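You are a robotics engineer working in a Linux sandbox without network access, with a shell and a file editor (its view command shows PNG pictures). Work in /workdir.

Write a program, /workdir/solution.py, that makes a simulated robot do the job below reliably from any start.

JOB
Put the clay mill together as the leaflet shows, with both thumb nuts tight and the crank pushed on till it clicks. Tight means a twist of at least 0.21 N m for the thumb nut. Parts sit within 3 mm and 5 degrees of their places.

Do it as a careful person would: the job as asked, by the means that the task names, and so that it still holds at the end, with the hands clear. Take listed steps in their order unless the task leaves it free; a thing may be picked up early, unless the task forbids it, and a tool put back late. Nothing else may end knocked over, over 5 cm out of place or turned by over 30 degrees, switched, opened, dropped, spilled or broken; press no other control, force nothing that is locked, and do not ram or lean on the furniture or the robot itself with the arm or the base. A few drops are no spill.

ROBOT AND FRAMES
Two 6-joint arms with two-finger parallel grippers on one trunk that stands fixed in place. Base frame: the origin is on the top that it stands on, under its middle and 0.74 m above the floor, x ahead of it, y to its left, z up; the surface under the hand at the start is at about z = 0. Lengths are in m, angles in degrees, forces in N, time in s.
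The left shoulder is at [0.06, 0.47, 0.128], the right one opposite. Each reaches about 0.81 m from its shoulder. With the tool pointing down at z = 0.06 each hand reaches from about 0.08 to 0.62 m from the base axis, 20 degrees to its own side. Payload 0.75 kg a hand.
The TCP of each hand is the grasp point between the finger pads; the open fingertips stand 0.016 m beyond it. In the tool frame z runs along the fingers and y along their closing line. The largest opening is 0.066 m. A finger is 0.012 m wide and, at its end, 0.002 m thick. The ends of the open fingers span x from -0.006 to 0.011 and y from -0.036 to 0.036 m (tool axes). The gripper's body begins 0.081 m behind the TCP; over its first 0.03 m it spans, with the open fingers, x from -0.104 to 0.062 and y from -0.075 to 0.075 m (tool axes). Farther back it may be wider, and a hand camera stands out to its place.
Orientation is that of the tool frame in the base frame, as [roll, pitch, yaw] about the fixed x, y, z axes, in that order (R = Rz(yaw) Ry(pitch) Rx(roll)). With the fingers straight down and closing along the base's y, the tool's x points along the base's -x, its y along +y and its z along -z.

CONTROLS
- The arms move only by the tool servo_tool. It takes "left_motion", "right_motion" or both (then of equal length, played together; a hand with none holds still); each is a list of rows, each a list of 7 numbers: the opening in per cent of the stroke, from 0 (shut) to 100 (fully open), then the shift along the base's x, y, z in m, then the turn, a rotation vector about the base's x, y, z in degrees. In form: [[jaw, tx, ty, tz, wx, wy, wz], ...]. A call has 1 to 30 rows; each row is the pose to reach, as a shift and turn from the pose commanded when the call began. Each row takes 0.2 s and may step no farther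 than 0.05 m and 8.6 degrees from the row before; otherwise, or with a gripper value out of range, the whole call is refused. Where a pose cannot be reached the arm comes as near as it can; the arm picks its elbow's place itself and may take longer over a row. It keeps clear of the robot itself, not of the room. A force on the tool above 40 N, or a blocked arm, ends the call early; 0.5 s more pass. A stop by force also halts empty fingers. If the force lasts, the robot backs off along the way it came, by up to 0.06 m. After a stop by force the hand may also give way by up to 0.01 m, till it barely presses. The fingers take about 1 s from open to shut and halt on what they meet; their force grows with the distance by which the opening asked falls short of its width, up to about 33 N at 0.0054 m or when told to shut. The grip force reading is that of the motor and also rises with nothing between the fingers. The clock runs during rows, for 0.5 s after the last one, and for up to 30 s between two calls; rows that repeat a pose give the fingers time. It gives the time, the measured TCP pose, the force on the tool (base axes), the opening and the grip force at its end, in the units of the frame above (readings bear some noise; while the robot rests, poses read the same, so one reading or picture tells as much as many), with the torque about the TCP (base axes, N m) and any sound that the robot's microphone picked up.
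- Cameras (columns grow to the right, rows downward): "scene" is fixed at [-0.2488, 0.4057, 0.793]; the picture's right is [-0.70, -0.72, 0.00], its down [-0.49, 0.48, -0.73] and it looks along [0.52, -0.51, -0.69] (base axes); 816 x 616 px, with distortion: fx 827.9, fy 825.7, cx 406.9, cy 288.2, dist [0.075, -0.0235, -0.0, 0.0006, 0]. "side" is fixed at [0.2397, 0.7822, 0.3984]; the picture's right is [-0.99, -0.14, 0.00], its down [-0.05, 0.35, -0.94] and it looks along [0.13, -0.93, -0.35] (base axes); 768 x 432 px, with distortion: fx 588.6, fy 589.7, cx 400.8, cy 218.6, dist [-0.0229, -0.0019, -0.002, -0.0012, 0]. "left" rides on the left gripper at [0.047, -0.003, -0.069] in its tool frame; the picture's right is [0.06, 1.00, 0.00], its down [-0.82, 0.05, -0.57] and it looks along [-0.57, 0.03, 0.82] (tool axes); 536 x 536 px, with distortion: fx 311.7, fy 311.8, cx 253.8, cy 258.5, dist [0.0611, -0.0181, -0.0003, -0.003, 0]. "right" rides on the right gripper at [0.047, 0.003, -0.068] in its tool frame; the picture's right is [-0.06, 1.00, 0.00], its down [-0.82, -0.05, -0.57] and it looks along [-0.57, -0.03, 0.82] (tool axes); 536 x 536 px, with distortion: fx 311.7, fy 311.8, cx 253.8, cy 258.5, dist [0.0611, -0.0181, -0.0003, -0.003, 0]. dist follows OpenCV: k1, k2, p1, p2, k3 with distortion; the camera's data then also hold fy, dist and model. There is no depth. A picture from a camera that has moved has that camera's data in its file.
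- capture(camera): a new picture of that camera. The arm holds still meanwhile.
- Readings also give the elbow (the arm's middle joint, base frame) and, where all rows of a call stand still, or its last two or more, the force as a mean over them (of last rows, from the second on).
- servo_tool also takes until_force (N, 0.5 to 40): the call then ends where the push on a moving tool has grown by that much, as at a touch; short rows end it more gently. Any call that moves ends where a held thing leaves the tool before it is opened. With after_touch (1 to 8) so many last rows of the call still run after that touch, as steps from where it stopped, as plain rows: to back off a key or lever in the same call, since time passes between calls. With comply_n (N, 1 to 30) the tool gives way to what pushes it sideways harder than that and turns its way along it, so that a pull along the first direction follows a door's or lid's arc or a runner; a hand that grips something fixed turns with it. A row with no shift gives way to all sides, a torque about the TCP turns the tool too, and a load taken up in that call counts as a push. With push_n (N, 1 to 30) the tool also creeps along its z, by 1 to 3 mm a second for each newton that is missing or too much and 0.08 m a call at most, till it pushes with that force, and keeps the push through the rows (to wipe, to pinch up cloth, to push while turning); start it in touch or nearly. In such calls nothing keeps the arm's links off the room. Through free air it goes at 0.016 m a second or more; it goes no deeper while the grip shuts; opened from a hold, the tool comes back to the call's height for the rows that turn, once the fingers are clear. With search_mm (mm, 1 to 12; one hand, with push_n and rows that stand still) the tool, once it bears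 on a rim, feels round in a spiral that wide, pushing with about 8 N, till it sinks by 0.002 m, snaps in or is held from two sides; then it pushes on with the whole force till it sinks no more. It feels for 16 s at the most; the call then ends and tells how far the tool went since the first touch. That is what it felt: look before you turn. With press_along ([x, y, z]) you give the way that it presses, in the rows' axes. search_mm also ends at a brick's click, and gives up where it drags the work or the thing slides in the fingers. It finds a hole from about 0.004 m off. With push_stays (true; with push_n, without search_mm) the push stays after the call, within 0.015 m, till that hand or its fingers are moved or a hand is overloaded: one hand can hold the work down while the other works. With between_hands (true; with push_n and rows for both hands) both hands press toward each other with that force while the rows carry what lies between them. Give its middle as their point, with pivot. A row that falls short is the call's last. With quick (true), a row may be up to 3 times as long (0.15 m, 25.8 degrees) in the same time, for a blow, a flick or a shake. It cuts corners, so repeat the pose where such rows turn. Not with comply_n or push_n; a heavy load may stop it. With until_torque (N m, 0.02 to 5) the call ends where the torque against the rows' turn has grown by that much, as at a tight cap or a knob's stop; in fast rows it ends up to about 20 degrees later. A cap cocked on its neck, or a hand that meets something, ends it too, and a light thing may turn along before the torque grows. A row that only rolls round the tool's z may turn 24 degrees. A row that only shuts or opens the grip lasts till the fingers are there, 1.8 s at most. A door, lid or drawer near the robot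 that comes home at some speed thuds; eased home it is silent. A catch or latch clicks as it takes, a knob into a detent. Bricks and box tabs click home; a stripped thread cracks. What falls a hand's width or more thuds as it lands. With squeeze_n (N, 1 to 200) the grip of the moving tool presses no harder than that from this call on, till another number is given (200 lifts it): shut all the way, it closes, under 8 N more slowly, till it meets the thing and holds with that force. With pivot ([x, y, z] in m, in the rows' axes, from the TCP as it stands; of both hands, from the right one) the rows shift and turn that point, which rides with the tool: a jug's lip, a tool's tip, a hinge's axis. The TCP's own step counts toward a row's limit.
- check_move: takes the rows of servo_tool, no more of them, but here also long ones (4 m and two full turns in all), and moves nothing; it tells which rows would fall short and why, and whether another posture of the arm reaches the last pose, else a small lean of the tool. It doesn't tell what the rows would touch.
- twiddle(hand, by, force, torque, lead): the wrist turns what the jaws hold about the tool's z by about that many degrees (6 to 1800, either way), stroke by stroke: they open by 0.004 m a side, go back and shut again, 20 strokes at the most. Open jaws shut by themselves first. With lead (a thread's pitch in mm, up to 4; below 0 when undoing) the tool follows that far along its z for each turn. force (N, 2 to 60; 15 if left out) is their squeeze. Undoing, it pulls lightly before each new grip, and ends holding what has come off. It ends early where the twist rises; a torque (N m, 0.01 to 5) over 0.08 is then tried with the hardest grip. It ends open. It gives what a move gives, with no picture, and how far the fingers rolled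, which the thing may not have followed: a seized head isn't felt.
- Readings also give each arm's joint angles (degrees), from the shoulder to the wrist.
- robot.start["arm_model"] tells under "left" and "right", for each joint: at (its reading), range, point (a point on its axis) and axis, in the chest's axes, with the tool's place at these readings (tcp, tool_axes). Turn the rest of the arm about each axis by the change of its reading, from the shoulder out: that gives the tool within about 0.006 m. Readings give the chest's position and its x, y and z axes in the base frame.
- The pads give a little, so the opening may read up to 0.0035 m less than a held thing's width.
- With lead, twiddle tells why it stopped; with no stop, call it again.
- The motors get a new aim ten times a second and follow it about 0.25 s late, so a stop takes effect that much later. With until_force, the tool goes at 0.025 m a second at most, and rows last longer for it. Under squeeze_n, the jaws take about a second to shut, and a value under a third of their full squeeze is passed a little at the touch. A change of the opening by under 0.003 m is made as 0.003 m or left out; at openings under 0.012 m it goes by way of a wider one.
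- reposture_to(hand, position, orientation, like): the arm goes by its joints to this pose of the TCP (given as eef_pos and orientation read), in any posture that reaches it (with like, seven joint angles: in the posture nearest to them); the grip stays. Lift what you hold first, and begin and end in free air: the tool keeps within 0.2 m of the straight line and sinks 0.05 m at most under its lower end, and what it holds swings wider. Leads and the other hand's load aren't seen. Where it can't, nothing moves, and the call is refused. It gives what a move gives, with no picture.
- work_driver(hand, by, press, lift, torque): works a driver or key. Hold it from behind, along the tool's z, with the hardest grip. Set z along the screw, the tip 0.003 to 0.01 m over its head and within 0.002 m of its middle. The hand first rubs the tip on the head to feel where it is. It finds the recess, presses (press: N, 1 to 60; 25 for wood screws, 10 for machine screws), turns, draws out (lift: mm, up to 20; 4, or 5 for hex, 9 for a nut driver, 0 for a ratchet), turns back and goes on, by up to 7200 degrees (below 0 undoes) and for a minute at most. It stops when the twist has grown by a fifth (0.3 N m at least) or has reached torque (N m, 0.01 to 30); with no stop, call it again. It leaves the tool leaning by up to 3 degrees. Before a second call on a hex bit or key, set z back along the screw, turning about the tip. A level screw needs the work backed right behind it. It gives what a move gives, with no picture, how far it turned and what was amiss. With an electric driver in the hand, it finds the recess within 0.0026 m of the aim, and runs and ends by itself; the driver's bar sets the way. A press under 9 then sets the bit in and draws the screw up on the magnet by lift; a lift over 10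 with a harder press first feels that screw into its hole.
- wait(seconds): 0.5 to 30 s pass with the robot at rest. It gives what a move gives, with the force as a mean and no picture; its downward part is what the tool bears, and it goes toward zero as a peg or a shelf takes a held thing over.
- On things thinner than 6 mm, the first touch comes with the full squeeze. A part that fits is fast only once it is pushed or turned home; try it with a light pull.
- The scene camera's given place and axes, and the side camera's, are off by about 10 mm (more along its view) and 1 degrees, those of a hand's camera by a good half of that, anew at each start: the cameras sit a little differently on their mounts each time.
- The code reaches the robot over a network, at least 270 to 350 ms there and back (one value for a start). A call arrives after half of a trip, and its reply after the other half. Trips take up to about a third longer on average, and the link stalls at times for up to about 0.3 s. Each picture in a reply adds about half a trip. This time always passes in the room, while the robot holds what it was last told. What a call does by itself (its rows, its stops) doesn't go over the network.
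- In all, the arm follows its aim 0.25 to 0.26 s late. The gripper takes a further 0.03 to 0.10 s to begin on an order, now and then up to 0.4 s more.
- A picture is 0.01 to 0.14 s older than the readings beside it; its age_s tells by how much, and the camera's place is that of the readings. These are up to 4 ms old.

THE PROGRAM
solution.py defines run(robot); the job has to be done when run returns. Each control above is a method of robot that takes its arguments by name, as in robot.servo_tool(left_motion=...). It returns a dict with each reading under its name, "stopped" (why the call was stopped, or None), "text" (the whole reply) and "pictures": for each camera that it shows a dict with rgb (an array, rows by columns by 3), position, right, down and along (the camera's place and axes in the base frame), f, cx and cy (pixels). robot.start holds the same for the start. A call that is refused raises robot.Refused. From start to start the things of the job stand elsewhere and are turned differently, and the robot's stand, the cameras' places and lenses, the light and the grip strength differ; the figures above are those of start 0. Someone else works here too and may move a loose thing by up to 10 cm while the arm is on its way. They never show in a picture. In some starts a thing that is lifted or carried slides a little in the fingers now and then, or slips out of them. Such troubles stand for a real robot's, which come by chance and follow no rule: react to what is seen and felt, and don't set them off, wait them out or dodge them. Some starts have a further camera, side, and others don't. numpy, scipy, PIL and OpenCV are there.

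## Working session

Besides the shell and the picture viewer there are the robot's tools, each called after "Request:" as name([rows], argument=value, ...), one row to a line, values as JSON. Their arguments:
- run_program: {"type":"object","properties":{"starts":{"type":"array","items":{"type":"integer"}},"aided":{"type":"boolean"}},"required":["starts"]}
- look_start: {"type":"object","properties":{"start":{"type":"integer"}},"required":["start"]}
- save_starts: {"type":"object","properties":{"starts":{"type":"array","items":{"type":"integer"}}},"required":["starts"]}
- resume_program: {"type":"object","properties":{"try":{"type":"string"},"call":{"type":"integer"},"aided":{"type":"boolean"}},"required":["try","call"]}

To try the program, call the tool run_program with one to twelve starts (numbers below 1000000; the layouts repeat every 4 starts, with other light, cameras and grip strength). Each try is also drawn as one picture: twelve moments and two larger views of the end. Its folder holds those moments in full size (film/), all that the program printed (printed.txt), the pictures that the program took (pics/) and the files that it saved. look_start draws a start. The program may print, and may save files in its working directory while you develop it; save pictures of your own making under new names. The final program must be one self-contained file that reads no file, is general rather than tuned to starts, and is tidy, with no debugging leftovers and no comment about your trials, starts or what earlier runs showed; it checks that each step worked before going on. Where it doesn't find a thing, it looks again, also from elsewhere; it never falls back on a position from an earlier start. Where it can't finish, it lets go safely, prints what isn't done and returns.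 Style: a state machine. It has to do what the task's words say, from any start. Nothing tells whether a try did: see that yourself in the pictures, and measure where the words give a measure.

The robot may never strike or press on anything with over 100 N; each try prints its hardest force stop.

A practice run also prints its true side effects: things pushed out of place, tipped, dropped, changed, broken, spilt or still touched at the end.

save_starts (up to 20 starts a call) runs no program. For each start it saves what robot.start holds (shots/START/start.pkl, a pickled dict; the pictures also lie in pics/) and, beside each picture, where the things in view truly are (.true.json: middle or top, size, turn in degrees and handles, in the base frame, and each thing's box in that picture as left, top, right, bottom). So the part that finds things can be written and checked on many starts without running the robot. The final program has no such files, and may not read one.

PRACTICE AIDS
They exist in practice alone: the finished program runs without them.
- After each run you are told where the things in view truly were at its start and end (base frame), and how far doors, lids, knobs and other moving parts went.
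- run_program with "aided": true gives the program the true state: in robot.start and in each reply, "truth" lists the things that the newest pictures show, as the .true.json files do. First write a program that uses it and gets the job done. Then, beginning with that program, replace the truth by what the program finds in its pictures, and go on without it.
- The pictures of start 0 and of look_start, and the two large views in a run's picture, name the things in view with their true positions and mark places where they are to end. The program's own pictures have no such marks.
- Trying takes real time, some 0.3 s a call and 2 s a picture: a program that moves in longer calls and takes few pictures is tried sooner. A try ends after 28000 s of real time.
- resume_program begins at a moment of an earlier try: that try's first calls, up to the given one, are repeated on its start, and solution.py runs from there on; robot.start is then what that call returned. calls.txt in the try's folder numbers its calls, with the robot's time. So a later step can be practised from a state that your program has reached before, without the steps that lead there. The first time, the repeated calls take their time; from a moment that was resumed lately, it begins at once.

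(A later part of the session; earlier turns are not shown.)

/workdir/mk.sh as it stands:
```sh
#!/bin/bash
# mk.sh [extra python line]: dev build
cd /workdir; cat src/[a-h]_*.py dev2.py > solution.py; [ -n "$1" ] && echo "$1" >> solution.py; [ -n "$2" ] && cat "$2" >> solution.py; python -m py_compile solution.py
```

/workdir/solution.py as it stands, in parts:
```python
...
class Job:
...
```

Request:
run_program(starts=[300,301,302,303,304,305,306,307,308,309,310,311], aided=false)

```text
start 300: the program ran to its end; ended at 3336 s after 1340 calls; force stops 0; side effects: none; picture: runs/028_start300/film.png
truly, at the start (base frame, m): brass bearing middle [0.176, 0.042, 0.011], turned -87.0 degrees; middle bearing middle [0.275, 0.046, 0.019], turned -86.0 degrees; top bearing middle [0.222, 0.229, 0.016], turned -65.0 degrees; bridge bar middle [0.407, -0.039, 0.006], turned -61.0 degrees; brass bearing middle [0.252, 0.093, 0.011], turned -103.0 degrees; middle bearing middle [0.202, 0.146, 0.019], turned -111.0 degrees; top bearing middle [0.36, 0.093, 0.016], turned -87.0 degrees; bridge bar middle [0.446, 0.063, 0.006], turned -116.0 degrees; drive roller middle [0.224, -0.4, 0.026], turned 33.0 degrees; top roller middle [0.286, -0.347, 0.026], turned -147.0 degrees; feed guide middle [0.405, -0.466, 0.009], turned -87.0 degrees; thumb nut middle [0.362, 0.146, 0.007], turned -82.0 degrees; thumb nut middle [0.507, 0.219, 0.007], turned -103.0 degrees; crank middle [0.435, -0.275, 0.01], turned 6.0 degrees; roller rest middle [0.252, -0.369, 0.014], turned -57.0 degrees; pegged heart middle [0.284, 0.401, 0.016], turned -92.0 degrees
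truly, at the end (base frame, m): brass bearing middle [0.28, -0.192, 0.061], turned -90.0 degrees; middle bearing middle [0.28, -0.028, 0.091], turned 90.0 degrees; top bearing middle [0.28, -0.028, 0.126], turned 90.0 degrees; bridge bar middle [0.28, -0.192, 0.149], turned -90.0 degrees; brass bearing middle [0.28, -0.028, 0.061], turned -90.0 degrees; middle bearing middle [0.28, -0.192, 0.091], turned 90.0 degrees; top bearing middle [0.28, -0.192, 0.126], turned 90.0 degrees; bridge bar middle [0.279, -0.029, 0.149], turned 90.0 degrees; drive roller middle [0.28, -0.12, 0.072], turned 0.0 degrees; top roller middle [0.28, -0.11, 0.11], turned 180.0 degrees; feed guide middle [0.233, -0.111, 0.094], turned -90.0 degrees; thumb nut middle [0.258, -0.192, 0.162], turned 11.0 degrees; thumb nut middle [0.258, -0.028, 0.162], turned 121.0 degrees; crank middle [0.28, -0.244, 0.049], turned 178.0 degrees; pegged heart middle [0.284, 0.401, 0.016], turned -92.0 degrees; pegged bear middle [0.23, 0.401, 0.016], turned -84.0 degrees
The clay mill is put together.

start 301: the program ran to its end; ended at 2971 s after 1192 calls; force stops 0; side effects: none; picture: runs/028_start301/film.png
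truly, at the start (base frame, m): brass bearing middle [0.15, 0.116, 0.011], turned -64.0 degrees; middle bearing middle [0.221, 0.222, 0.019], turned -113.0 degrees; top bearing middle [0.286, 0.373, 0.016], turned -80.0 degrees; bridge bar middle [0.412, 0.182, 0.006], turned -65.0 degrees; brass bearing middle [0.279, 0.148, 0.011], turned -116.0 degrees; middle bearing middle [0.296, 0.226, 0.019], turned -101.0 degrees; top bearing middle [0.226, 0.311, 0.016], turned -86.0 degrees; bridge bar middle [0.379, 0.242, 0.006], turned -78.0 degrees; drive roller middle [0.199, -0.317, 0.026], turned -14.0 degrees; top roller middle [0.281, -0.327, 0.026], turned 166.0 degrees; feed guide middle [0.447, -0.34, 0.009], turned -85.0 degrees; thumb nut middle [0.345, 0.298, 0.007], turned -67.0 degrees; thumb nut middle [0.432, 0.317, 0.007], turned -96.0 degrees; crank middle [0.436, -0.129, 0.01], turned -12.0 degrees; roller rest middle [0.241, -0.317, 0.014], turned -104.0 degrees; header sign middle [0.225, -0.695, 0.044], turned 0.0 degrees
truly, at the end (base frame, m): brass bearing middle [0.28, -0.092, 0.061], turned -90.0 degrees; middle bearing middle [0.28, -0.092, 0.091], turned 90.0 degrees; top bearing middle [0.28, -0.092, 0.126], turned 90.0 degrees; bridge bar middle [0.279, 0.073, 0.149], turned -90.0 degrees; brass bearing middle [0.28, 0.072, 0.061], turned -90.0 degrees; middle bearing middle [0.28, 0.072, 0.091], turned -90.0 degrees; top bearing middle [0.28, 0.072, 0.126], turned -90.0 degrees; bridge bar middle [0.28, -0.092, 0.149], turned 90.0 degrees; drive roller middle [0.28, -0.02, 0.072], turned 0.0 degrees; top roller middle [0.28, -0.011, 0.11], turned 180.0 degrees; feed guide middle [0.233, -0.01, 0.094], turned 90.0 degrees; thumb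 nut middle [0.258, -0.092, 0.162], turned 10.0 degrees; thumb nut middle [0.258, 0.072, 0.162], turned 28.0 degrees; crank middle [0.279, -0.144, 0.049], turned 179.0 degrees; pegged heart middle [0.284, 0.501, 0.016], turned -92.0 degrees; pegged bear middle [0.23, 0.501, 0.016], turned -84.0 degrees
Setback at feed guide, in APPROACH: it doesn't lie where it was seen
The clay mill is put together.

start 302: the program ran to its end; ended at 2996 s after 1202 calls; force stops 0; side effects: none; picture: runs/028_start302/film.png
truly, at the start (base frame, m): brass bearing middle [0.114, 0.137, 0.011], turned -129.0 degrees; middle bearing middle [0.307, 0.167, 0.019], turned -103.0 degrees; top bearing middle [0.165, 0.321, 0.016], turned -93.0 degrees; bridge bar middle [0.419, 0.072, 0.006], turned -55.0 degrees; brass bearing middle [0.192, 0.131, 0.011], turned -111.0 degrees; middle bearing middle [0.211, 0.235, 0.019], turned -104.0 degrees; top bearing middle [0.296, 0.31, 0.016], turned -94.0 degrees; bridge bar middle [0.382, 0.236, 0.006], turned -61.0 degrees; drive roller middle [0.119, -0.24, 0.026], turned 5.0 degrees; top roller middle [0.199, -0.222, 0.026], turned -175.0 degrees; feed guide middle [0.44, -0.34, 0.009], turned -60.0 degrees; thumb nut middle [0.46, 0.203, 0.007], turned -88.0 degrees; thumb nut middle [0.362, 0.369, 0.007], turned -123.0 degrees; crank middle [0.501, -0.158, 0.01], turned 1.0 degrees; pegged star middle [0.343, 0.501, 0.016], turned -97.0 degrees; pegged heart middle [0.284, 0.501, 0.016], turned -92.0 degrees
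truly, at the end (base frame, m): brass bearing middle [0.28, -0.092, 0.061], turned -90.0 degrees; middle bearing middle [0.28, 0.072, 0.091], turned -90.0 degrees; top bearing middle [0.28, 0.072, 0.126], turned -90.0 degrees; bridge bar middle [0.279, 0.073, 0.149], turned -90.0 degrees; brass bearing middle [0.28, 0.072, 0.061], turned -90.0 degrees; middle bearing middle [0.28, -0.092, 0.091], turned 90.0 degrees; top bearing middle [0.28, -0.092, 0.126], turned 90.0 degrees; bridge bar middle [0.279, -0.093, 0.149], turned 90.0 degrees; drive roller middle [0.28, -0.02, 0.072], turned 0.0 degrees; top roller middle [0.28, -0.01, 0.11], turned -180.0 degrees; feed guide middle [0.233, -0.01, 0.094], turned -90.0 degrees; thumb nut middle [0.258, 0.072, 0.162], turned 62.0 degrees; thumb nut middle [0.258, -0.092, 0.162], turned -14.0 degrees; crank middle [0.28, -0.144, 0.049], turned 178.0 degrees; pegged heart middle [0.284, 0.501, 0.016], turned -92.0 degrees; pegged bear middle [0.23, 0.501, 0.016], turned -84.0 degrees
Setback at brass bearing (right), in GRASP: it doesn't lie where it was seen
The clay mill is put together.

start 303: the program ran to its end; ended at 3117 s after 1204 calls; force stops 0; side effects: none; picture: runs/028_start303/film.png
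truly, at the start (base frame, m): brass bearing middle [0.123, 0.081, 0.011], turned -116.0 degrees; middle bearing middle [0.22, 0.206, 0.019], turned -116.0 degrees; top bearing middle [0.154, 0.226, 0.016], turned -86.0 degrees; bridge bar middle [0.364, 0.188, 0.006], turned -66.0 degrees; brass bearing middle [0.288, 0.176, 0.011], turned -85.0 degrees; middle bearing middle [0.304, 0.248, 0.019], turned -115.0 degrees; top bearing middle [0.243, 0.343, 0.016], turned -102.0 degrees; bridge bar middle [0.404, 0.266, 0.006], turned -99.0 degrees; drive roller middle [0.246, -0.313, 0.026], turned 1.0 degrees; top roller middle [0.327, -0.302, 0.026], turned -179.0 degrees; feed guide middle [0.401, -0.322, 0.009], turned -89.0 degrees; thumb nut middle [0.459, 0.193, 0.007], turned -81.0 degrees; thumb nut middle [0.474, 0.25, 0.007], turned -59.0 degrees; crank middle [0.454, -0.153, 0.01], turned 20.0 degrees; roller rest middle [0.286, -0.302, 0.014], turned -89.0 degrees; pegged heart middle [0.284, 0.501, 0.016], turned -92.0 degrees
truly, at the end (base frame, m): brass bearing middle [0.28, -0.092, 0.061], turned 90.0 degrees; middle bearing middle [0.28, -0.092, 0.091], turned 90.0 degrees; top bearing middle [0.28, 0.072, 0.126], turned -90.0 degrees; bridge bar middle [0.28, 0.072, 0.149], turned -90.0 degrees; brass bearing middle [0.28, 0.072, 0.061], turned -90.0 degrees; middle bearing middle [0.28, 0.072, 0.091], turned 90.0 degrees; top bearing middle [0.28, -0.092, 0.126], turned 90.0 degrees; bridge bar middle [0.28, -0.092, 0.149], turned 90.0 degrees; drive roller middle [0.281, -0.02, 0.072], turned 0.0 degrees; top roller middle [0.28, -0.011, 0.11], turned -180.0 degrees; feed guide middle [0.233, -0.011, 0.094], turned -90.0 degrees; thumb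 nut middle [0.258, -0.092, 0.162], turned 80.0 degrees; thumb nut middle [0.258, 0.072, 0.162], turned -175.0 degrees; crank middle [0.281, -0.144, 0.049], turned 2.0 degrees; pegged heart middle [0.284, 0.501, 0.016], turned -92.0 degrees; pegged bear middle [0.23, 0.501, 0.016], turned -84.0 degrees
Setback at middle bearing (right), in SET_DOWN: the left arm stopped on its way: stopped in row 7 (left hand): the held thing left the tool; the commanded pose is now the measured one
The clay mill is put together.

start 304: the program ran to its end; ended at 3188 s after 1240 calls; force stops 0; side effects: none; picture: runs/028_start304/film.png
truly, at the start (base frame, m): brass bearing middle [0.176, 0.042, 0.011], turned -87.0 degrees; middle bearing middle [0.275, 0.046, 0.019], turned -86.0 degrees; top bearing middle [0.222, 0.229, 0.016], turned -65.0 degrees; bridge bar middle [0.407, -0.039, 0.006], turned -61.0 degrees; brass bearing middle [0.252, 0.093, 0.011], turned -103.0 degrees; middle bearing middle [0.202, 0.146, 0.019], turned -111.0 degrees; top bearing middle [0.36, 0.093, 0.016], turned -87.0 degrees; bridge bar middle [0.446, 0.063, 0.006], turned -116.0 degrees; drive roller middle [0.224, -0.4, 0.026], turned 33.0 degrees; top roller middle [0.286, -0.347, 0.026], turned -147.0 degrees; feed guide middle [0.405, -0.466, 0.009], turned -87.0 degrees; thumb nut middle [0.362, 0.146, 0.007], turned -82.0 degrees; thumb nut middle [0.507, 0.219, 0.007], turned -103.0 degrees; crank middle [0.435, -0.275, 0.01], turned 6.0 degrees; roller rest middle [0.252, -0.369, 0.014], turned -57.0 degrees; pegged star middle [0.343, 0.401, 0.016], turned -97.0 degrees
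truly, at the end (base frame, m): brass bearing middle [0.28, -0.192, 0.061], turned -90.0 degrees; middle bearing middle [0.28, -0.028, 0.091], turned -90.0 degrees; top bearing middle [0.28, -0.028, 0.126], turned 90.0 degrees; bridge bar middle [0.279, -0.193, 0.149], turned -90.0 degrees; brass bearing middle [0.28, -0.028, 0.061], turned -90.0 degrees; middle bearing middle [0.28, -0.192, 0.091], turned 90.0 degrees; top bearing middle [0.28, -0.192, 0.126], turned 90.0 degrees; bridge bar middle [0.279, -0.028, 0.149], turned 90.0 degrees; drive roller middle [0.28, -0.12, 0.072], turned 0.0 degrees; top roller middle [0.28, -0.11, 0.11], turned 180.0 degrees; feed guide middle [0.233, -0.11, 0.094], turned -91.0 degrees; thumb nut middle [0.258, -0.192, 0.162], turned 13.0 degrees; thumb nut middle [0.258, -0.028, 0.162], turned 111.0 degrees; crank middle [0.28, -0.244, 0.049], turned 179.0 degrees; pegged heart middle [0.284, 0.401, 0.016], turned -92.0 degrees; pegged star middle [0.343, 0.401, 0.016], turned -97.0 degrees
The clay mill is put together.

start 305: the program ran to its end; ended at 3139 s after 1252 calls; force stops 0; side effects: none; picture: runs/028_start305/film.png
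truly, at the start (base frame, m): brass bearing middle [0.15, 0.116, 0.011], turned -64.0 degrees; middle bearing middle [0.221, 0.222, 0.019], turned -113.0 degrees; top bearing middle [0.286, 0.373, 0.016], turned -80.0 degrees; bridge bar middle [0.412, 0.182, 0.006], turned -65.0 degrees; brass bearing middle [0.279, 0.148, 0.011], turned -116.0 degrees; middle bearing middle [0.296, 0.226, 0.019], turned -101.0 degrees; top bearing middle [0.226, 0.311, 0.016], turned -86.0 degrees; bridge bar middle [0.379, 0.242, 0.006], turned -78.0 degrees; drive roller middle [0.199, -0.317, 0.026], turned -14.0 degrees; top roller middle [0.281, -0.327, 0.026], turned 166.0 degrees; feed guide middle [0.447, -0.34, 0.009], turned -85.0 degrees; thumb nut middle [0.345, 0.298, 0.007], turned -67.0 degrees; thumb nut middle [0.432, 0.317, 0.007], turned -96.0 degrees; crank middle [0.436, -0.129, 0.01], turned -12.0 degrees; roller rest middle [0.241, -0.317, 0.014], turned -104.0 degrees; pegged heart middle [0.284, 0.501, 0.016], turned -92.0 degrees
truly, at the end (base frame, m): brass bearing middle [0.28, -0.092, 0.061], turned -90.0 degrees; middle bearing middle [0.28, -0.092, 0.091], turned 90.0 degrees; top bearing middle [0.28, -0.092, 0.126], turned 90.0 degrees; bridge bar middle [0.279, 0.072, 0.149], turned -90.0 degrees; brass bearing middle [0.28, 0.072, 0.061], turned -90.0 degrees; middle bearing middle [0.28, 0.072, 0.091], turned -90.0 degrees; top bearing middle [0.28, 0.072, 0.126], turned -90.0 degrees; bridge bar middle [0.28, -0.092, 0.149], turned 90.0 degrees; drive roller middle [0.28, -0.02, 0.072], turned 0.0 degrees; top roller middle [0.279, -0.011, 0.11], turned 0.0 degrees; feed guide middle [0.233, -0.01, 0.094], turned -90.0 degrees; thumb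 nut middle [0.258, -0.092, 0.162], turned 10.0 degrees; thumb nut middle [0.258, 0.072, 0.162], turned 28.0 degrees; crank middle [0.28, -0.144, 0.049], turned 179.0 degrees; pegged heart middle [0.284, 0.501, 0.016], turned -92.0 degrees; pegged bear middle [0.23, 0.501, 0.016], turned -84.0 degrees
Setback at brass bearing (right), in APPROACH: it doesn't lie where it was seen
The clay mill is put together.

start 306: the program ran to its end; ended at 3226 s after 1263 calls; force stops 0; side effects: none; picture: runs/028_start306/film.png
truly, at the start (base frame, m): brass bearing middle [0.114, 0.137, 0.011], turned -129.0 degrees; middle bearing middle [0.307, 0.167, 0.019], turned -103.0 degrees; top bearing middle [0.165, 0.321, 0.016], turned -93.0 degrees; bridge bar middle [0.419, 0.072, 0.006], turned -55.0 degrees; brass bearing middle [0.192, 0.131, 0.011], turned -111.0 degrees; middle bearing middle [0.211, 0.235, 0.019], turned -104.0 degrees; top bearing middle [0.296, 0.31, 0.016], turned -94.0 degrees; bridge bar middle [0.382, 0.236, 0.006], turned -61.0 degrees; drive roller middle [0.119, -0.24, 0.026], turned 5.0 degrees; top roller middle [0.199, -0.222, 0.026], turned -175.0 degrees; feed guide middle [0.44, -0.34, 0.009], turned -60.0 degrees; thumb nut middle [0.46, 0.203, 0.007], turned -88.0 degrees; thumb nut middle [0.362, 0.369, 0.007], turned -123.0 degrees; crank middle [0.501, -0.158, 0.01], turned 1.0 degrees; pegged star middle [0.343, 0.501, 0.016], turned -97.0 degrees; pegged heart middle [0.284, 0.501, 0.016], turned -92.0 degrees
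truly, at the end (base frame, m): brass bearing middle [0.28, -0.092, 0.061], turned 90.0 degrees; middle bearing middle [0.28, 0.072, 0.091], turned -90.0 degrees; top bearing middle [0.28, 0.072, 0.126], turned -90.0 degrees; bridge bar middle [0.28, 0.072, 0.149], turned -90.0 degrees; brass bearing middle [0.28, 0.072, 0.061], turned -90.0 degrees; middle bearing middle [0.28, -0.092, 0.091], turned 90.0 degrees; top bearing middle [0.28, -0.092, 0.126], turned 90.0 degrees; bridge bar middle [0.279, -0.093, 0.149], turned 90.0 degrees; drive roller middle [0.28, -0.02, 0.072], turned 0.0 degrees; top roller middle [0.28, -0.01, 0.11], turned -180.0 degrees; feed guide middle [0.233, -0.01, 0.094], turned -90.0 degrees; thumb nut middle [0.258, 0.072, 0.162], turned 93.0 degrees; thumb nut middle [0.258, -0.092, 0.162], turned -14.0 degrees; crank middle [0.28, -0.144, 0.049], turned 178.0 degrees; pegged heart middle [0.284, 0.501, 0.016], turned -92.0 degrees; pegged bear middle [0.23, 0.501, 0.016], turned -84.0 degrees
Setback at middle bearing (left), in APPROACH: it doesn't lie where it was seen
The clay mill is put together.

start 307: the program ran to its end; ended at 2861 s after 1115 calls; force stops 0; side effects: none; picture: runs/028_start307/film.png
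truly, at the start (base frame, m): brass bearing middle [0.123, 0.081, 0.011], turned -116.0 degrees; middle bearing middle [0.22, 0.206, 0.019], turned -116.0 degrees; top bearing middle [0.154, 0.226, 0.016], turned -86.0 degrees; bridge bar middle [0.364, 0.188, 0.006], turned -66.0 degrees; brass bearing middle [0.288, 0.176, 0.011], turned -85.0 degrees; middle bearing middle [0.304, 0.248, 0.019], turned -115.0 degrees; top bearing middle [0.243, 0.343, 0.016], turned -102.0 degrees; bridge bar middle [0.404, 0.266, 0.006], turned -99.0 degrees; drive roller middle [0.246, -0.313, 0.026], turned 1.0 degrees; top roller middle [0.327, -0.302, 0.026], turned -179.0 degrees; feed guide middle [0.401, -0.322, 0.009], turned -89.0 degrees; thumb nut middle [0.459, 0.193, 0.007], turned -81.0 degrees; thumb nut middle [0.474, 0.25, 0.007], turned -59.0 degrees; crank middle [0.454, -0.153, 0.01], turned 20.0 degrees; pegged heart middle [0.284, 0.501, 0.016], turned -92.0 degrees; pegged star middle [0.343, 0.501, 0.016], turned -97.0 degrees
truly, at the end (base frame, m): brass bearing middle [0.28, -0.092, 0.061], turned 90.0 degrees; middle bearing middle [0.28, 0.072, 0.091], turned -90.0 degrees; top bearing middle [0.28, 0.072, 0.126], turned -90.0 degrees; bridge bar middle [0.279, 0.072, 0.149], turned -90.0 degrees; brass bearing middle [0.28, 0.072, 0.061], turned -90.0 degrees; middle bearing middle [0.28, -0.092, 0.091], turned 90.0 degrees; top bearing middle [0.28, -0.092, 0.126], turned 90.0 degrees; bridge bar middle [0.279, -0.092, 0.149], turned 90.0 degrees; drive roller middle [0.28, -0.02, 0.072], turned 0.0 degrees; top roller middle [0.28, -0.011, 0.11], turned -180.0 degrees; feed guide middle [0.233, -0.011, 0.094], turned -90.0 degrees; thumb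 nut middle [0.258, -0.092, 0.162], turned 26.0 degrees; thumb nut middle [0.258, 0.072, 0.162], turned -162.0 degrees; crank middle [0.28, -0.144, 0.049], turned 178.0 degrees; pegged heart middle [0.284, 0.501, 0.016], turned -92.0 degrees; pegged bear middle [0.23, 0.501, 0.016], turned -84.0 degrees
The clay mill is put together.

start 308: the program ran to its end; ended at 3321 s after 1309 calls; force stops 0; side effects: none; picture: runs/028_start308/film.png
truly, at the start (base frame, m): brass bearing middle [0.176, 0.042, 0.011], turned -87.0 degrees; middle bearing middle [0.275, 0.046, 0.019], turned -86.0 degrees; top bearing middle [0.222, 0.229, 0.016], turned -65.0 degrees; bridge bar middle [0.407, -0.039, 0.006], turned -61.0 degrees; brass bearing middle [0.252, 0.093, 0.011], turned -103.0 degrees; middle bearing middle [0.202, 0.146, 0.019], turned -111.0 degrees; top bearing middle [0.36, 0.093, 0.016], turned -87.0 degrees; bridge bar middle [0.446, 0.063, 0.006], turned -116.0 degrees; drive roller middle [0.224, -0.4, 0.026], turned 33.0 degrees; top roller middle [0.286, -0.347, 0.026], turned -147.0 degrees; feed guide middle [0.405, -0.466, 0.009], turned -87.0 degrees; thumb nut middle [0.362, 0.146, 0.007], turned -82.0 degrees; thumb nut middle [0.507, 0.219, 0.007], turned -103.0 degrees; crank middle [0.435, -0.275, 0.01], turned 6.0 degrees; pegged star middle [0.343, 0.401, 0.016], turned -97.0 degrees; pegged heart middle [0.284, 0.401, 0.016], turned -92.0 degrees
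truly, at the end (base frame, m): brass bearing middle [0.28, -0.192, 0.061], turned -90.0 degrees; middle bearing middle [0.28, -0.028, 0.091], turned 90.0 degrees; top bearing middle [0.28, -0.028, 0.126], turned -90.0 degrees; bridge bar middle [0.279, -0.192, 0.149], turned -90.0 degrees; brass bearing middle [0.28, -0.028, 0.061], turned -90.0 degrees; middle bearing middle [0.28, -0.192, 0.091], turned 90.0 degrees; top bearing middle [0.28, -0.192, 0.126], turned 90.0 degrees; bridge bar middle [0.279, -0.029, 0.149], turned 90.0 degrees; drive roller middle [0.28, -0.12, 0.072], turned 0.0 degrees; top roller middle [0.28, -0.111, 0.11], turned 180.0 degrees; feed guide middle [0.233, -0.111, 0.094], turned -90.0 degrees; thumb nut middle [0.258, -0.192, 0.162], turned -74.0 degrees; thumb nut middle [0.258, -0.028, 0.162], turned 90.0 degrees; crank middle [0.28, -0.244, 0.049], turned 178.0 degrees; pegged heart middle [0.284, 0.401, 0.016], turned -92.0 degrees; pegged bear middle [0.23, 0.401, 0.016], turned -84.0 degrees
Setback at top bearing (left), in APPROACH: it doesn't lie where it was seen
The clay mill is put together.

start 309: the program ran to its end; ended at 5656 s after 2802 calls; force stops 0; side effects: none; picture: runs/028_start309/film.png
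truly, at the start (base frame, m): brass bearing middle [0.15, 0.116, 0.011], turned -64.0 degrees; middle bearing middle [0.221, 0.222, 0.019], turned -113.0 degrees; top bearing middle [0.286, 0.373, 0.016], turned -80.0 degrees; bridge bar middle [0.412, 0.182, 0.006], turned -65.0 degrees; brass bearing middle [0.279, 0.148, 0.011], turned -116.0 degrees; middle bearing middle [0.296, 0.226, 0.019], turned -101.0 degrees; top bearing middle [0.226, 0.311, 0.016], turned -86.0 degrees; bridge bar middle [0.379, 0.242, 0.006], turned -78.0 degrees; drive roller middle [0.199, -0.317, 0.026], turned -14.0 degrees; top roller middle [0.281, -0.327, 0.026], turned 166.0 degrees; feed guide middle [0.447, -0.34, 0.009], turned -85.0 degrees; thumb nut middle [0.345, 0.298, 0.007], turned -67.0 degrees; thumb nut middle [0.432, 0.317, 0.007], turned -96.0 degrees; crank middle [0.436, -0.129, 0.01], turned -12.0 degrees; pegged heart middle [0.284, 0.501, 0.016], turned -92.0 degrees; pegged star middle [0.343, 0.501, 0.016], turned -97.0 degrees
truly, at the end (base frame, m): brass bearing middle [0.28, -0.092, 0.061], turned -90.0 degrees; middle bearing middle [0.221, 0.222, 0.019], turned -113.0 degrees; top bearing middle [0.286, 0.373, 0.016], turned -80.0 degrees; bridge bar middle [0.412, 0.182, 0.006], turned -65.0 degrees; brass bearing middle [0.282, -0.09, 0.09], turned 92.0 degrees; middle bearing middle [0.296, 0.226, 0.019], turned -101.0 degrees; top bearing middle [0.226, 0.311, 0.016], turned -86.0 degrees; bridge bar middle [0.379, 0.242, 0.006], turned -78.0 degrees; drive roller middle [0.199, -0.317, 0.026], turned -14.0 degrees; top roller middle [0.281, -0.327, 0.026], turned 166.0 degrees; feed guide middle [0.447, -0.34, 0.009], turned -85.0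 degrees; thumb nut middle [0.345, 0.298, 0.007], turned -67.0 degrees; thumb nut middle [0.432, 0.317, 0.007], turned -96.0 degrees; crank middle [0.436, -0.129, 0.01], turned -12.0 degrees; pegged heart middle [0.284, 0.501, 0.016], turned -92.0 degrees; pegged star middle [0.343, 0.501, 0.016], turned -97.0 degrees
Setback at brass bearing (right), in INSERT: it doesn't go into its seat
Setback at brass bearing (right), in VERIFY: it isn't in its seat
Setback at brass bearing (right), in SET_DOWN: the left arm stopped on its way: stopped in row 4 (left hand): the held thing left the tool; the commanded pose is now the measured one
Setback at brass bearing (left), in SURVEY: it isn't to be seen
Setback at brass bearing (left), in SURVEY: it isn't to be seen
Setback at brass bearing (left), in SURVEY: it isn't to be seen
Setback at brass bearing (left), in SURVEY: it isn't to be seen
Setback at brass bearing (left), in SURVEY: it isn't to be seen
Setback at brass bearing (left), in SURVEY: it isn't to be seen
Setback at brass bearing (left), in SURVEY: it isn't to be seen
Setback at brass bearing (left), in SURVEY: it isn't to be seen
Setback at brass bearing (left), in SURVEY: it isn't to be seen
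Setback at brass bearing (left), in SURVEY: it isn't to be seen
Setback at brass bearing (left), in SURVEY: it isn't to be seen
Setback at brass bearing (left), in SURVEY: it isn't to be seen
Setback at brass bearing (left), in SURVEY: it isn't to be seen
Not done: brass bearing (left), drive roller, middle bearing (right), middle bearing (left), top roller, top bearing (right), top bearing (left), bridge bar (right), bridge bar (left), thumb nut (right), thumb nut (left), feed guide, crank

start 310: the program ran to its end; ended at 3229 s after 1274 calls; force stops 0; side effects: none; picture: runs/028_start310/film.png
truly, at the start (base frame, m): brass bearing middle [0.114, 0.137, 0.011], turned -129.0 degrees; middle bearing middle [0.307, 0.167, 0.019], turned -103.0 degrees; top bearing middle [0.165, 0.321, 0.016], turned -93.0 degrees; bridge bar middle [0.419, 0.072, 0.006], turned -55.0 degrees; brass bearing middle [0.192, 0.131, 0.011], turned -111.0 degrees; middle bearing middle [0.211, 0.235, 0.019], turned -104.0 degrees; top bearing middle [0.296, 0.31, 0.016], turned -94.0 degrees; bridge bar middle [0.382, 0.236, 0.006], turned -61.0 degrees; drive roller middle [0.119, -0.24, 0.026], turned 5.0 degrees; top roller middle [0.199, -0.222, 0.026], turned -175.0 degrees; feed guide middle [0.44, -0.34, 0.009], turned -60.0 degrees; thumb nut middle [0.46, 0.203, 0.007], turned -88.0 degrees; thumb nut middle [0.362, 0.369, 0.007], turned -123.0 degrees; crank middle [0.501, -0.158, 0.01], turned 1.0 degrees; pegged star middle [0.343, 0.501, 0.016], turned -97.0 degrees; pegged heart middle [0.284, 0.501, 0.016], turned -92.0 degrees
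truly, at the end (base frame, m): brass bearing middle [0.28, -0.092, 0.061], turned 90.0 degrees; middle bearing middle [0.28, 0.072, 0.091], turned -90.0 degrees; top bearing middle [0.28, 0.072, 0.126], turned -90.0 degrees; bridge bar middle [0.28, 0.072, 0.149], turned -90.0 degrees; brass bearing middle [0.28, 0.072, 0.061], turned -90.0 degrees; middle bearing middle [0.28, -0.092, 0.091], turned 90.0 degrees; top bearing middle [0.28, -0.092, 0.126], turned 90.0 degrees; bridge bar middle [0.279, -0.092, 0.149], turned 90.0 degrees; drive roller middle [0.28, -0.02, 0.072], turned 0.0 degrees; top roller middle [0.28, -0.01, 0.11], turned 180.0 degrees; feed guide middle [0.233, -0.01, 0.094], turned -91.0 degrees; thumb nut middle [0.258, 0.072, 0.162], turned 81.0 degrees; thumb nut middle [0.258, -0.092, 0.162], turned -12.0 degrees; crank middle [0.28, -0.144, 0.049], turned 179.0 degrees; pegged heart middle [0.284, 0.501, 0.016], turned -92.0 degrees; pegged bear middle [0.23, 0.501, 0.016], turned -84.0 degrees
Setback at brass bearing (left), in GRASP: the left arm stopped on its way: stopped in row 9 (left hand): the held thing left the tool; the commanded pose is now the measured one
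Setback at middle bearing (left), in GRASP: the left arm stopped on its way: stopped in row 9 (left hand): the held thing left the tool; the commanded pose is now the measured one
Setback at crank, in GRASP: it doesn't lie where it was seen
The clay mill is put together.

start 311: the program ran to its end; ended at 2935 s after 1141 calls; force stops 0; side effects: none; picture: runs/028_start311/film.png
truly, at the start (base frame, m): brass bearing middle [0.123, 0.081, 0.011], turned -116.0 degrees; middle bearing middle [0.22, 0.206, 0.019], turned -116.0 degrees; top bearing middle [0.154, 0.226, 0.016], turned -86.0 degrees; bridge bar middle [0.364, 0.188, 0.006], turned -66.0 degrees; brass bearing middle [0.288, 0.176, 0.011], turned -85.0 degrees; middle bearing middle [0.304, 0.248, 0.019], turned -115.0 degrees; top bearing middle [0.243, 0.343, 0.016], turned -102.0 degrees; bridge bar middle [0.404, 0.266, 0.006], turned -99.0 degrees; drive roller middle [0.246, -0.313, 0.026], turned 1.0 degrees; top roller middle [0.327, -0.302, 0.026], turned -179.0 degrees; feed guide middle [0.401, -0.322, 0.009], turned -89.0 degrees; thumb nut middle [0.459, 0.193, 0.007], turned -81.0 degrees; thumb nut middle [0.474, 0.25, 0.007], turned -59.0 degrees; crank middle [0.454, -0.153, 0.01], turned 20.0 degrees; pegged star middle [0.343, 0.501, 0.016], turned -97.0 degrees; pegged heart middle [0.284, 0.501, 0.016], turned -92.0 degrees
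truly, at the end (base frame, m): brass bearing middle [0.28, -0.092, 0.061], turned 90.0 degrees; middle bearing middle [0.28, 0.072, 0.091], turned -90.0 degrees; top bearing middle [0.28, 0.072, 0.126], turned -90.0 degrees; bridge bar middle [0.279, 0.072, 0.149], turned -90.0 degrees; brass bearing middle [0.28, 0.072, 0.061], turned -90.0 degrees; middle bearing middle [0.28, -0.092, 0.091], turned 90.0 degrees; top bearing middle [0.28, -0.092, 0.126], turned 90.0 degrees; bridge bar middle [0.28, -0.093, 0.149], turned 90.0 degrees; drive roller middle [0.28, -0.02, 0.072], turned 0.0 degrees; top roller middle [0.28, -0.011, 0.11], turned -180.0 degrees; feed guide middle [0.233, -0.011, 0.094], turned -91.0 degrees; thumb nut middle [0.258, -0.092, 0.162], turned 69.0 degrees; thumb nut middle [0.258, 0.072, 0.162], turned -179.0 degrees; crank middle [0.28, -0.144, 0.049], turned 3.0 degrees; pegged heart middle [0.284, 0.501, 0.016], turned -92.0 degrees; pegged bear middle [0.23, 0.501, 0.016], turned -84.0 degrees
The clay mill is put together.
```

```bash
cd /workdir && ls runs/028_start309 && head -c 600 runs/028_start309/calls.txt && grep -n "capture" runs/028_start309/calls.txt | head -70 | cut -c1-160; ls runs/028_start309/pics | head -150 | grep png | tr '\n' ' '
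```

```text
calls.txt
film
film.png
pics
printed.txt
solution.py
1 1.3 s wait
2 3.8 s servo_tool
3 5.3 s wait
4 8.2 s servo_tool
5 10.9 s servo_tool
6 13.1 s servo_tool
7 14.5 s wait
8 14.9 s capture
9 17.1 s servo_tool
10 18.5 s wait
11 18.9 s capture
12 23.1 s servo_tool
13 23.5 s capture
14 29.0 s servo_tool
15 29.5 s capture
16 33.5 s servo_tool
17 33.9 s capture
18 39.1 s servo_tool
19 39.4 s capture
20 44.9 s servo_tool
21 46.4 s servo_tool
22 46.8 s capture
23 51.4 s servo_tool
24 52.9 s servo_tool
25 53.2 s capture
26 57.9 s servo_tool
27 58.3 s capture
28 64.7 s servo_tool
29 66.6 s servo_tool
30 68.2 s servo_tool
31 68.6 s capture
32 74.9 s servo_8:8 14.9 s capture
11:11 18.9 s capture
13:13 23.5 s capture
15:15 29.5 s capture
17:17 33.9 s capture
19:19 39.4 s capture
22:22 46.8 s capture
25:25 53.2 s capture
27:27 58.3 s capture
31:31 68.6 s capture
35:35 78.8 s capture
42:42 90.9 s capture
45:45 95.0 s capture
47:47 99.7 s capture
49:49 105.5 s capture
51:51 110.2 s capture
53:53 116.3 s capture
56:56 123.5 s capture
59:59 130.1 s capture
61:61 135.3 s capture
65:65 145.4 s capture
69:69 155.9 s capture
75:75 199.7 s capture
78:78 204.3 s capture
85:85 223.1 s capture
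96:96 245.6 s capture
118:118 306.6 s capture
123:123 313.1 s capture
126:126 317.5 s capture
135:135 344.4 s capture
140:140 356.5 s capture
142:142 359.9 s capture
158:158 410.7 s capture
175:175 464.6 s capture
187:187 501.0 s capture
214:214 587.3 s capture
233:233 645.2 s capture
266:266 737.0 s capture
281:281 774.6 s capture
285:285 781.2 s capture
287:287 784.5 s capture
296:296 812.1 s capture
302:302 825.9 s capture
304:304 829.3 s capture
316:316 866.3 s capture
331:331 913.8 s capture
346:346 961.4 s capture
360:360 1005.5 s capture
378:378 1063.7 s capture
386:386 1078.2 s capture
393:393 1093.0 s capture
404:404 1114.0 s capture
408:408 1123.9 s capture
416:416 1132.2 s capture
422:422 1146.4 s capture
426:426 1154.6 s capture
430:430 1161.1 s capture
433:433 1168.2 s capture
437:437 1177.6 s capture
441:441 1184.2 s capture
445:445 1190.8 s capture
450:450 1201.4 s capture
455:455 1214.1 s capture
462:462 1228.1 s capture
465:465 1237.0 s capture
468:468 1243.2 s capture
471:471 1251.0 s capture
475:475 1259.0 s capture
479:479 1268.4 s capture
482:482 1275.4 s capture
000_left.png 000_right.png 000_scene.png 000_side.png 010_right.png 014_right.png 017_right.png 020_right.png 022_right.png 025_right.png 029_right.png 033_right.png 036_right.png 041_right.png 046_right.png 055_left.png 059_left.png 062_left.png 065_left.png 067_left.png 070_left.png 074_left.png 078_left.png 080_left.png 085_left.png 090_left.png 098_left.png 1002_left.png 1007_left.png 1011_left.png 1014_left.png 1019_left.png 101_left.png 1024_left.png 1032_right.png 1036_right.png 1046_right.png 1050_right.png 1053_right.png 1061_right.png 1065_right.png 1068_right.png 1077_right.png 1086_right.png 1090_right.png 1096_right.png 1106_right.png 1109_right.png 110_left.png 1122_right.png 1127_right.png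 1131_right.png 1141_right.png 1152_right.png 1156_right.png 1165_right.png 1170_right.png 1174_right.png 1177_right.png 1180_right.png 1184_right.png 1188_right.png 1191_right.png 1196_right.png 1201_right.png 1208_left.png 1211_left.png 1214_left.png 1217_left.png 1221_left.png 1225_left.png 1228_left.png 122_left.png 1234_left.png 1239_left.png 
```

View /workdir/runs/028_start309/film.png

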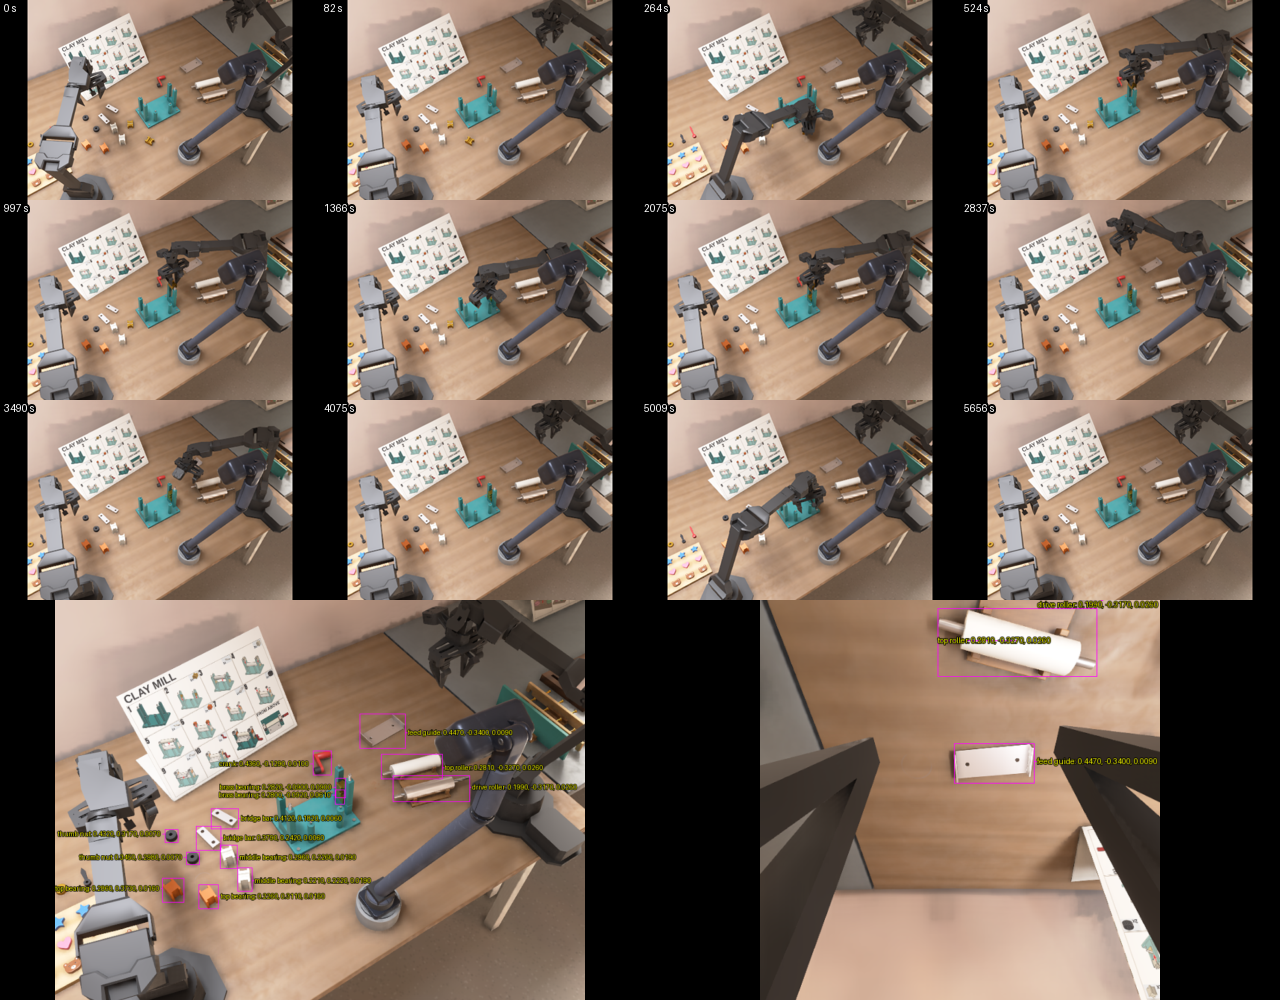

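```bash
cd /workdir && cat mont.py; ls runs/028_start309/pics | grep png | sort -n | sed -n 25,75p | tr '\n' ' '; python - <<'E'
import glob,os,cv2,numpy as np
fs=sorted([f for f in glob.glob('/workdir/runs/028_start309/pics/*.png') if not os.path.basename(f).startswith('000')],key=lambda f:int(os.path.basename(f).split('_')[0]))
sel=fs[27:52]
ims=[]
for f in sel:
    im=cv2.resize(cv2.imread(f),(320,320));cv2.putText(im,os.path.basename(f)[:-4],(4,16),0,0.55,(0,255,255),1);ims.append(im)
cv2.imwrite('/workdir/v/m309.png',np.vstack([np.hstack(ims[i:i+5]) for i in range(0,25,5)]))
E
```

```text
import cv2,glob,numpy as np,sys,os
def mont(fs,out,cols=3,size=536,rot=True):
    ims=[]
    for f in fs:
        im=cv2.imread(f)
        if rot and ('left' in f or 'right' in f): im=cv2.rotate(im,cv2.ROTATE_180)
        im=cv2.resize(im,(size,size),interpolation=cv2.INTER_AREA if size<im.shape[0] else cv2.INTER_CUBIC)
        cv2.putText(im,os.path.basename(f)[:-4],(5,18),0,0.6,(0,255,255),2)
        ims.append(im)
    while len(ims)%cols: ims.append(ims[0]*0)
    cv2.imwrite(out,np.vstack([np.hstack(ims[i:i+cols]) for i in range(0,len(ims),cols)]))
if __name__=='__main__':
    fs=sorted(glob.glob(sys.argv[1]+'/pics/*.png'))
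    fs=[f for f in fs if not os.path.basename(f).startswith('000')]
    print(len(fs))
    mont(fs[int(sys.argv[2]):int(sys.argv[3])],sys.argv[4],int(sys.argv[5]) if len(sys.argv)>5 else 3,int(sys.argv[6]) if len(sys.argv)>6 else 536)
085_left.png 090_left.png 098_left.png 101_left.png 110_left.png 122_left.png 148_right.png 154_right.png 157_right.png 167_right.png 173_right.png 175_right.png 193_right.png 212_right.png 226_right.png 256_right.png 276_right.png 312_right.png 328_right.png 332_right.png 334_right.png 344_right.png 350_right.png 352_right.png 365_right.png 381_right.png 397_right.png 412_right.png 431_right.png 439_right.png 446_right.png 458_right.png 462_right.png 470_right.png 476_right.png 480_right.png 484_right.png 488_right.png 492_right.png 496_right.png 500_right.png 505_right.png 510_right.png 517_left.png 521_left.png 524_left.png 527_left.png 531_left.png 535_left.png 538_left.png 541_left.png 
```

View /workdir/v/m309.png

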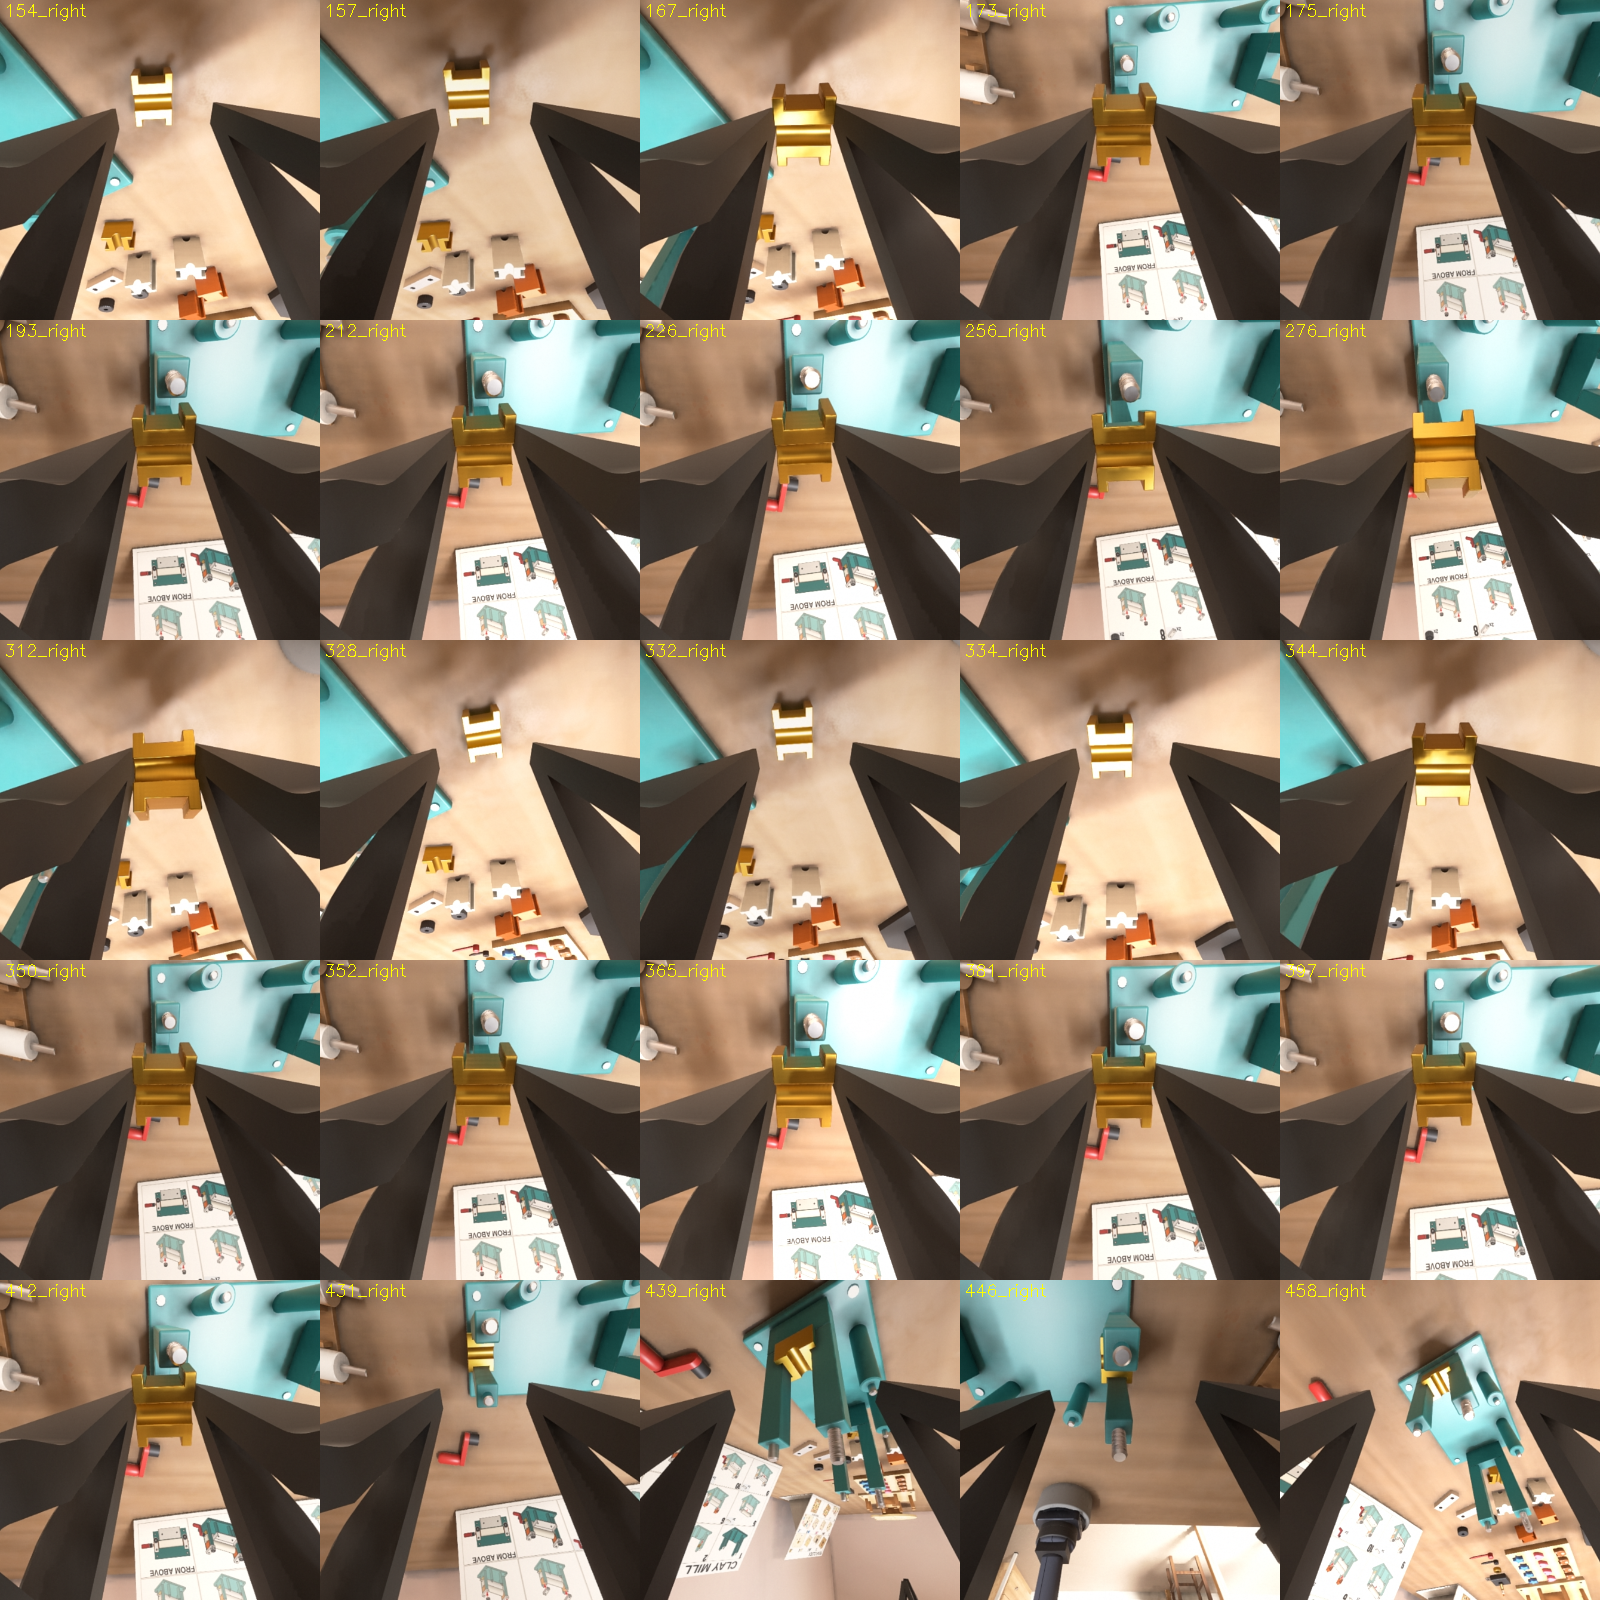

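```bash
cd /workdir && cp solution.py bak/final_028.py && cat > ex13.py <<'E'
_init=Job.__init__
def init(self,robot):
    _init(self,robot);self.todo=self.todo[:N]
Job.__init__=init
SETBACKS_ALLOWED=1
E
./mk.sh "N=1" ex13.py && cat off.py
```

```text
from lib import *
import os
src=open('/workdir/dev2.py').read()
exec(src[src.index('def restore'):src.index('def hook')])
def logs(run):
    f=open('/workdir/runs/%s/log.pkl'%run,'rb');L=[]
    while True:
        try: L.append(pickle.load(f))
        except EOFError: return L
class Rb: pass
def job_at(run,n,state=None):
    "job restored at the last snapshot up to call n; hands as read at call n"
    L=logs(run);st=pickle.load(open('/workdir/shots/0/start.pkl','rb'));r=Rb();r.start=st;J=Job(r)
    S=snaps('/workdir/runs/%s/snap.pkl'%run);n0=S[0]['n'] if L[0][2].get('time',0)>0 else 0
    d=[d for d in S if d['n']<=n and (state is None or d['state']==state)][-1];restore(J,d)
    last=[l[2] for l in L[:n-n0+1] if 'left_eef_pos' in l[2]][-1]
    for h in J.hands: h.note(last)
    J.L=L;J.run_=run;J.n0=n0
    return J
def pic_at(run,name,state=None):
    L=logs(run);S=snaps('/workdir/runs/%s/snap.pkl'%run);n0=S[0]['n'] if L[0][2].get('time',0)>0 else 0
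    n=[i for i,l in enumerate(L) if l[3] and l[3].startswith(str(name).zfill(3))][0]+n0;J=job_at(run,max(n-1,S[0]['n']),state);fn=L[n-n0][3];h=[h for h in J.hands if h.side in fn][0]
    h.note([l[2] for l in L[:n-n0+1] if 'left_eef_pos' in l[2]][-1])
    shot=load_shot('/workdir/runs/%s/pics/%s'%(run,fn));h.read=camera_of(shot)@inverse(h.told)
    return J,h,h.picture(shot,h.read,h.opening)
```

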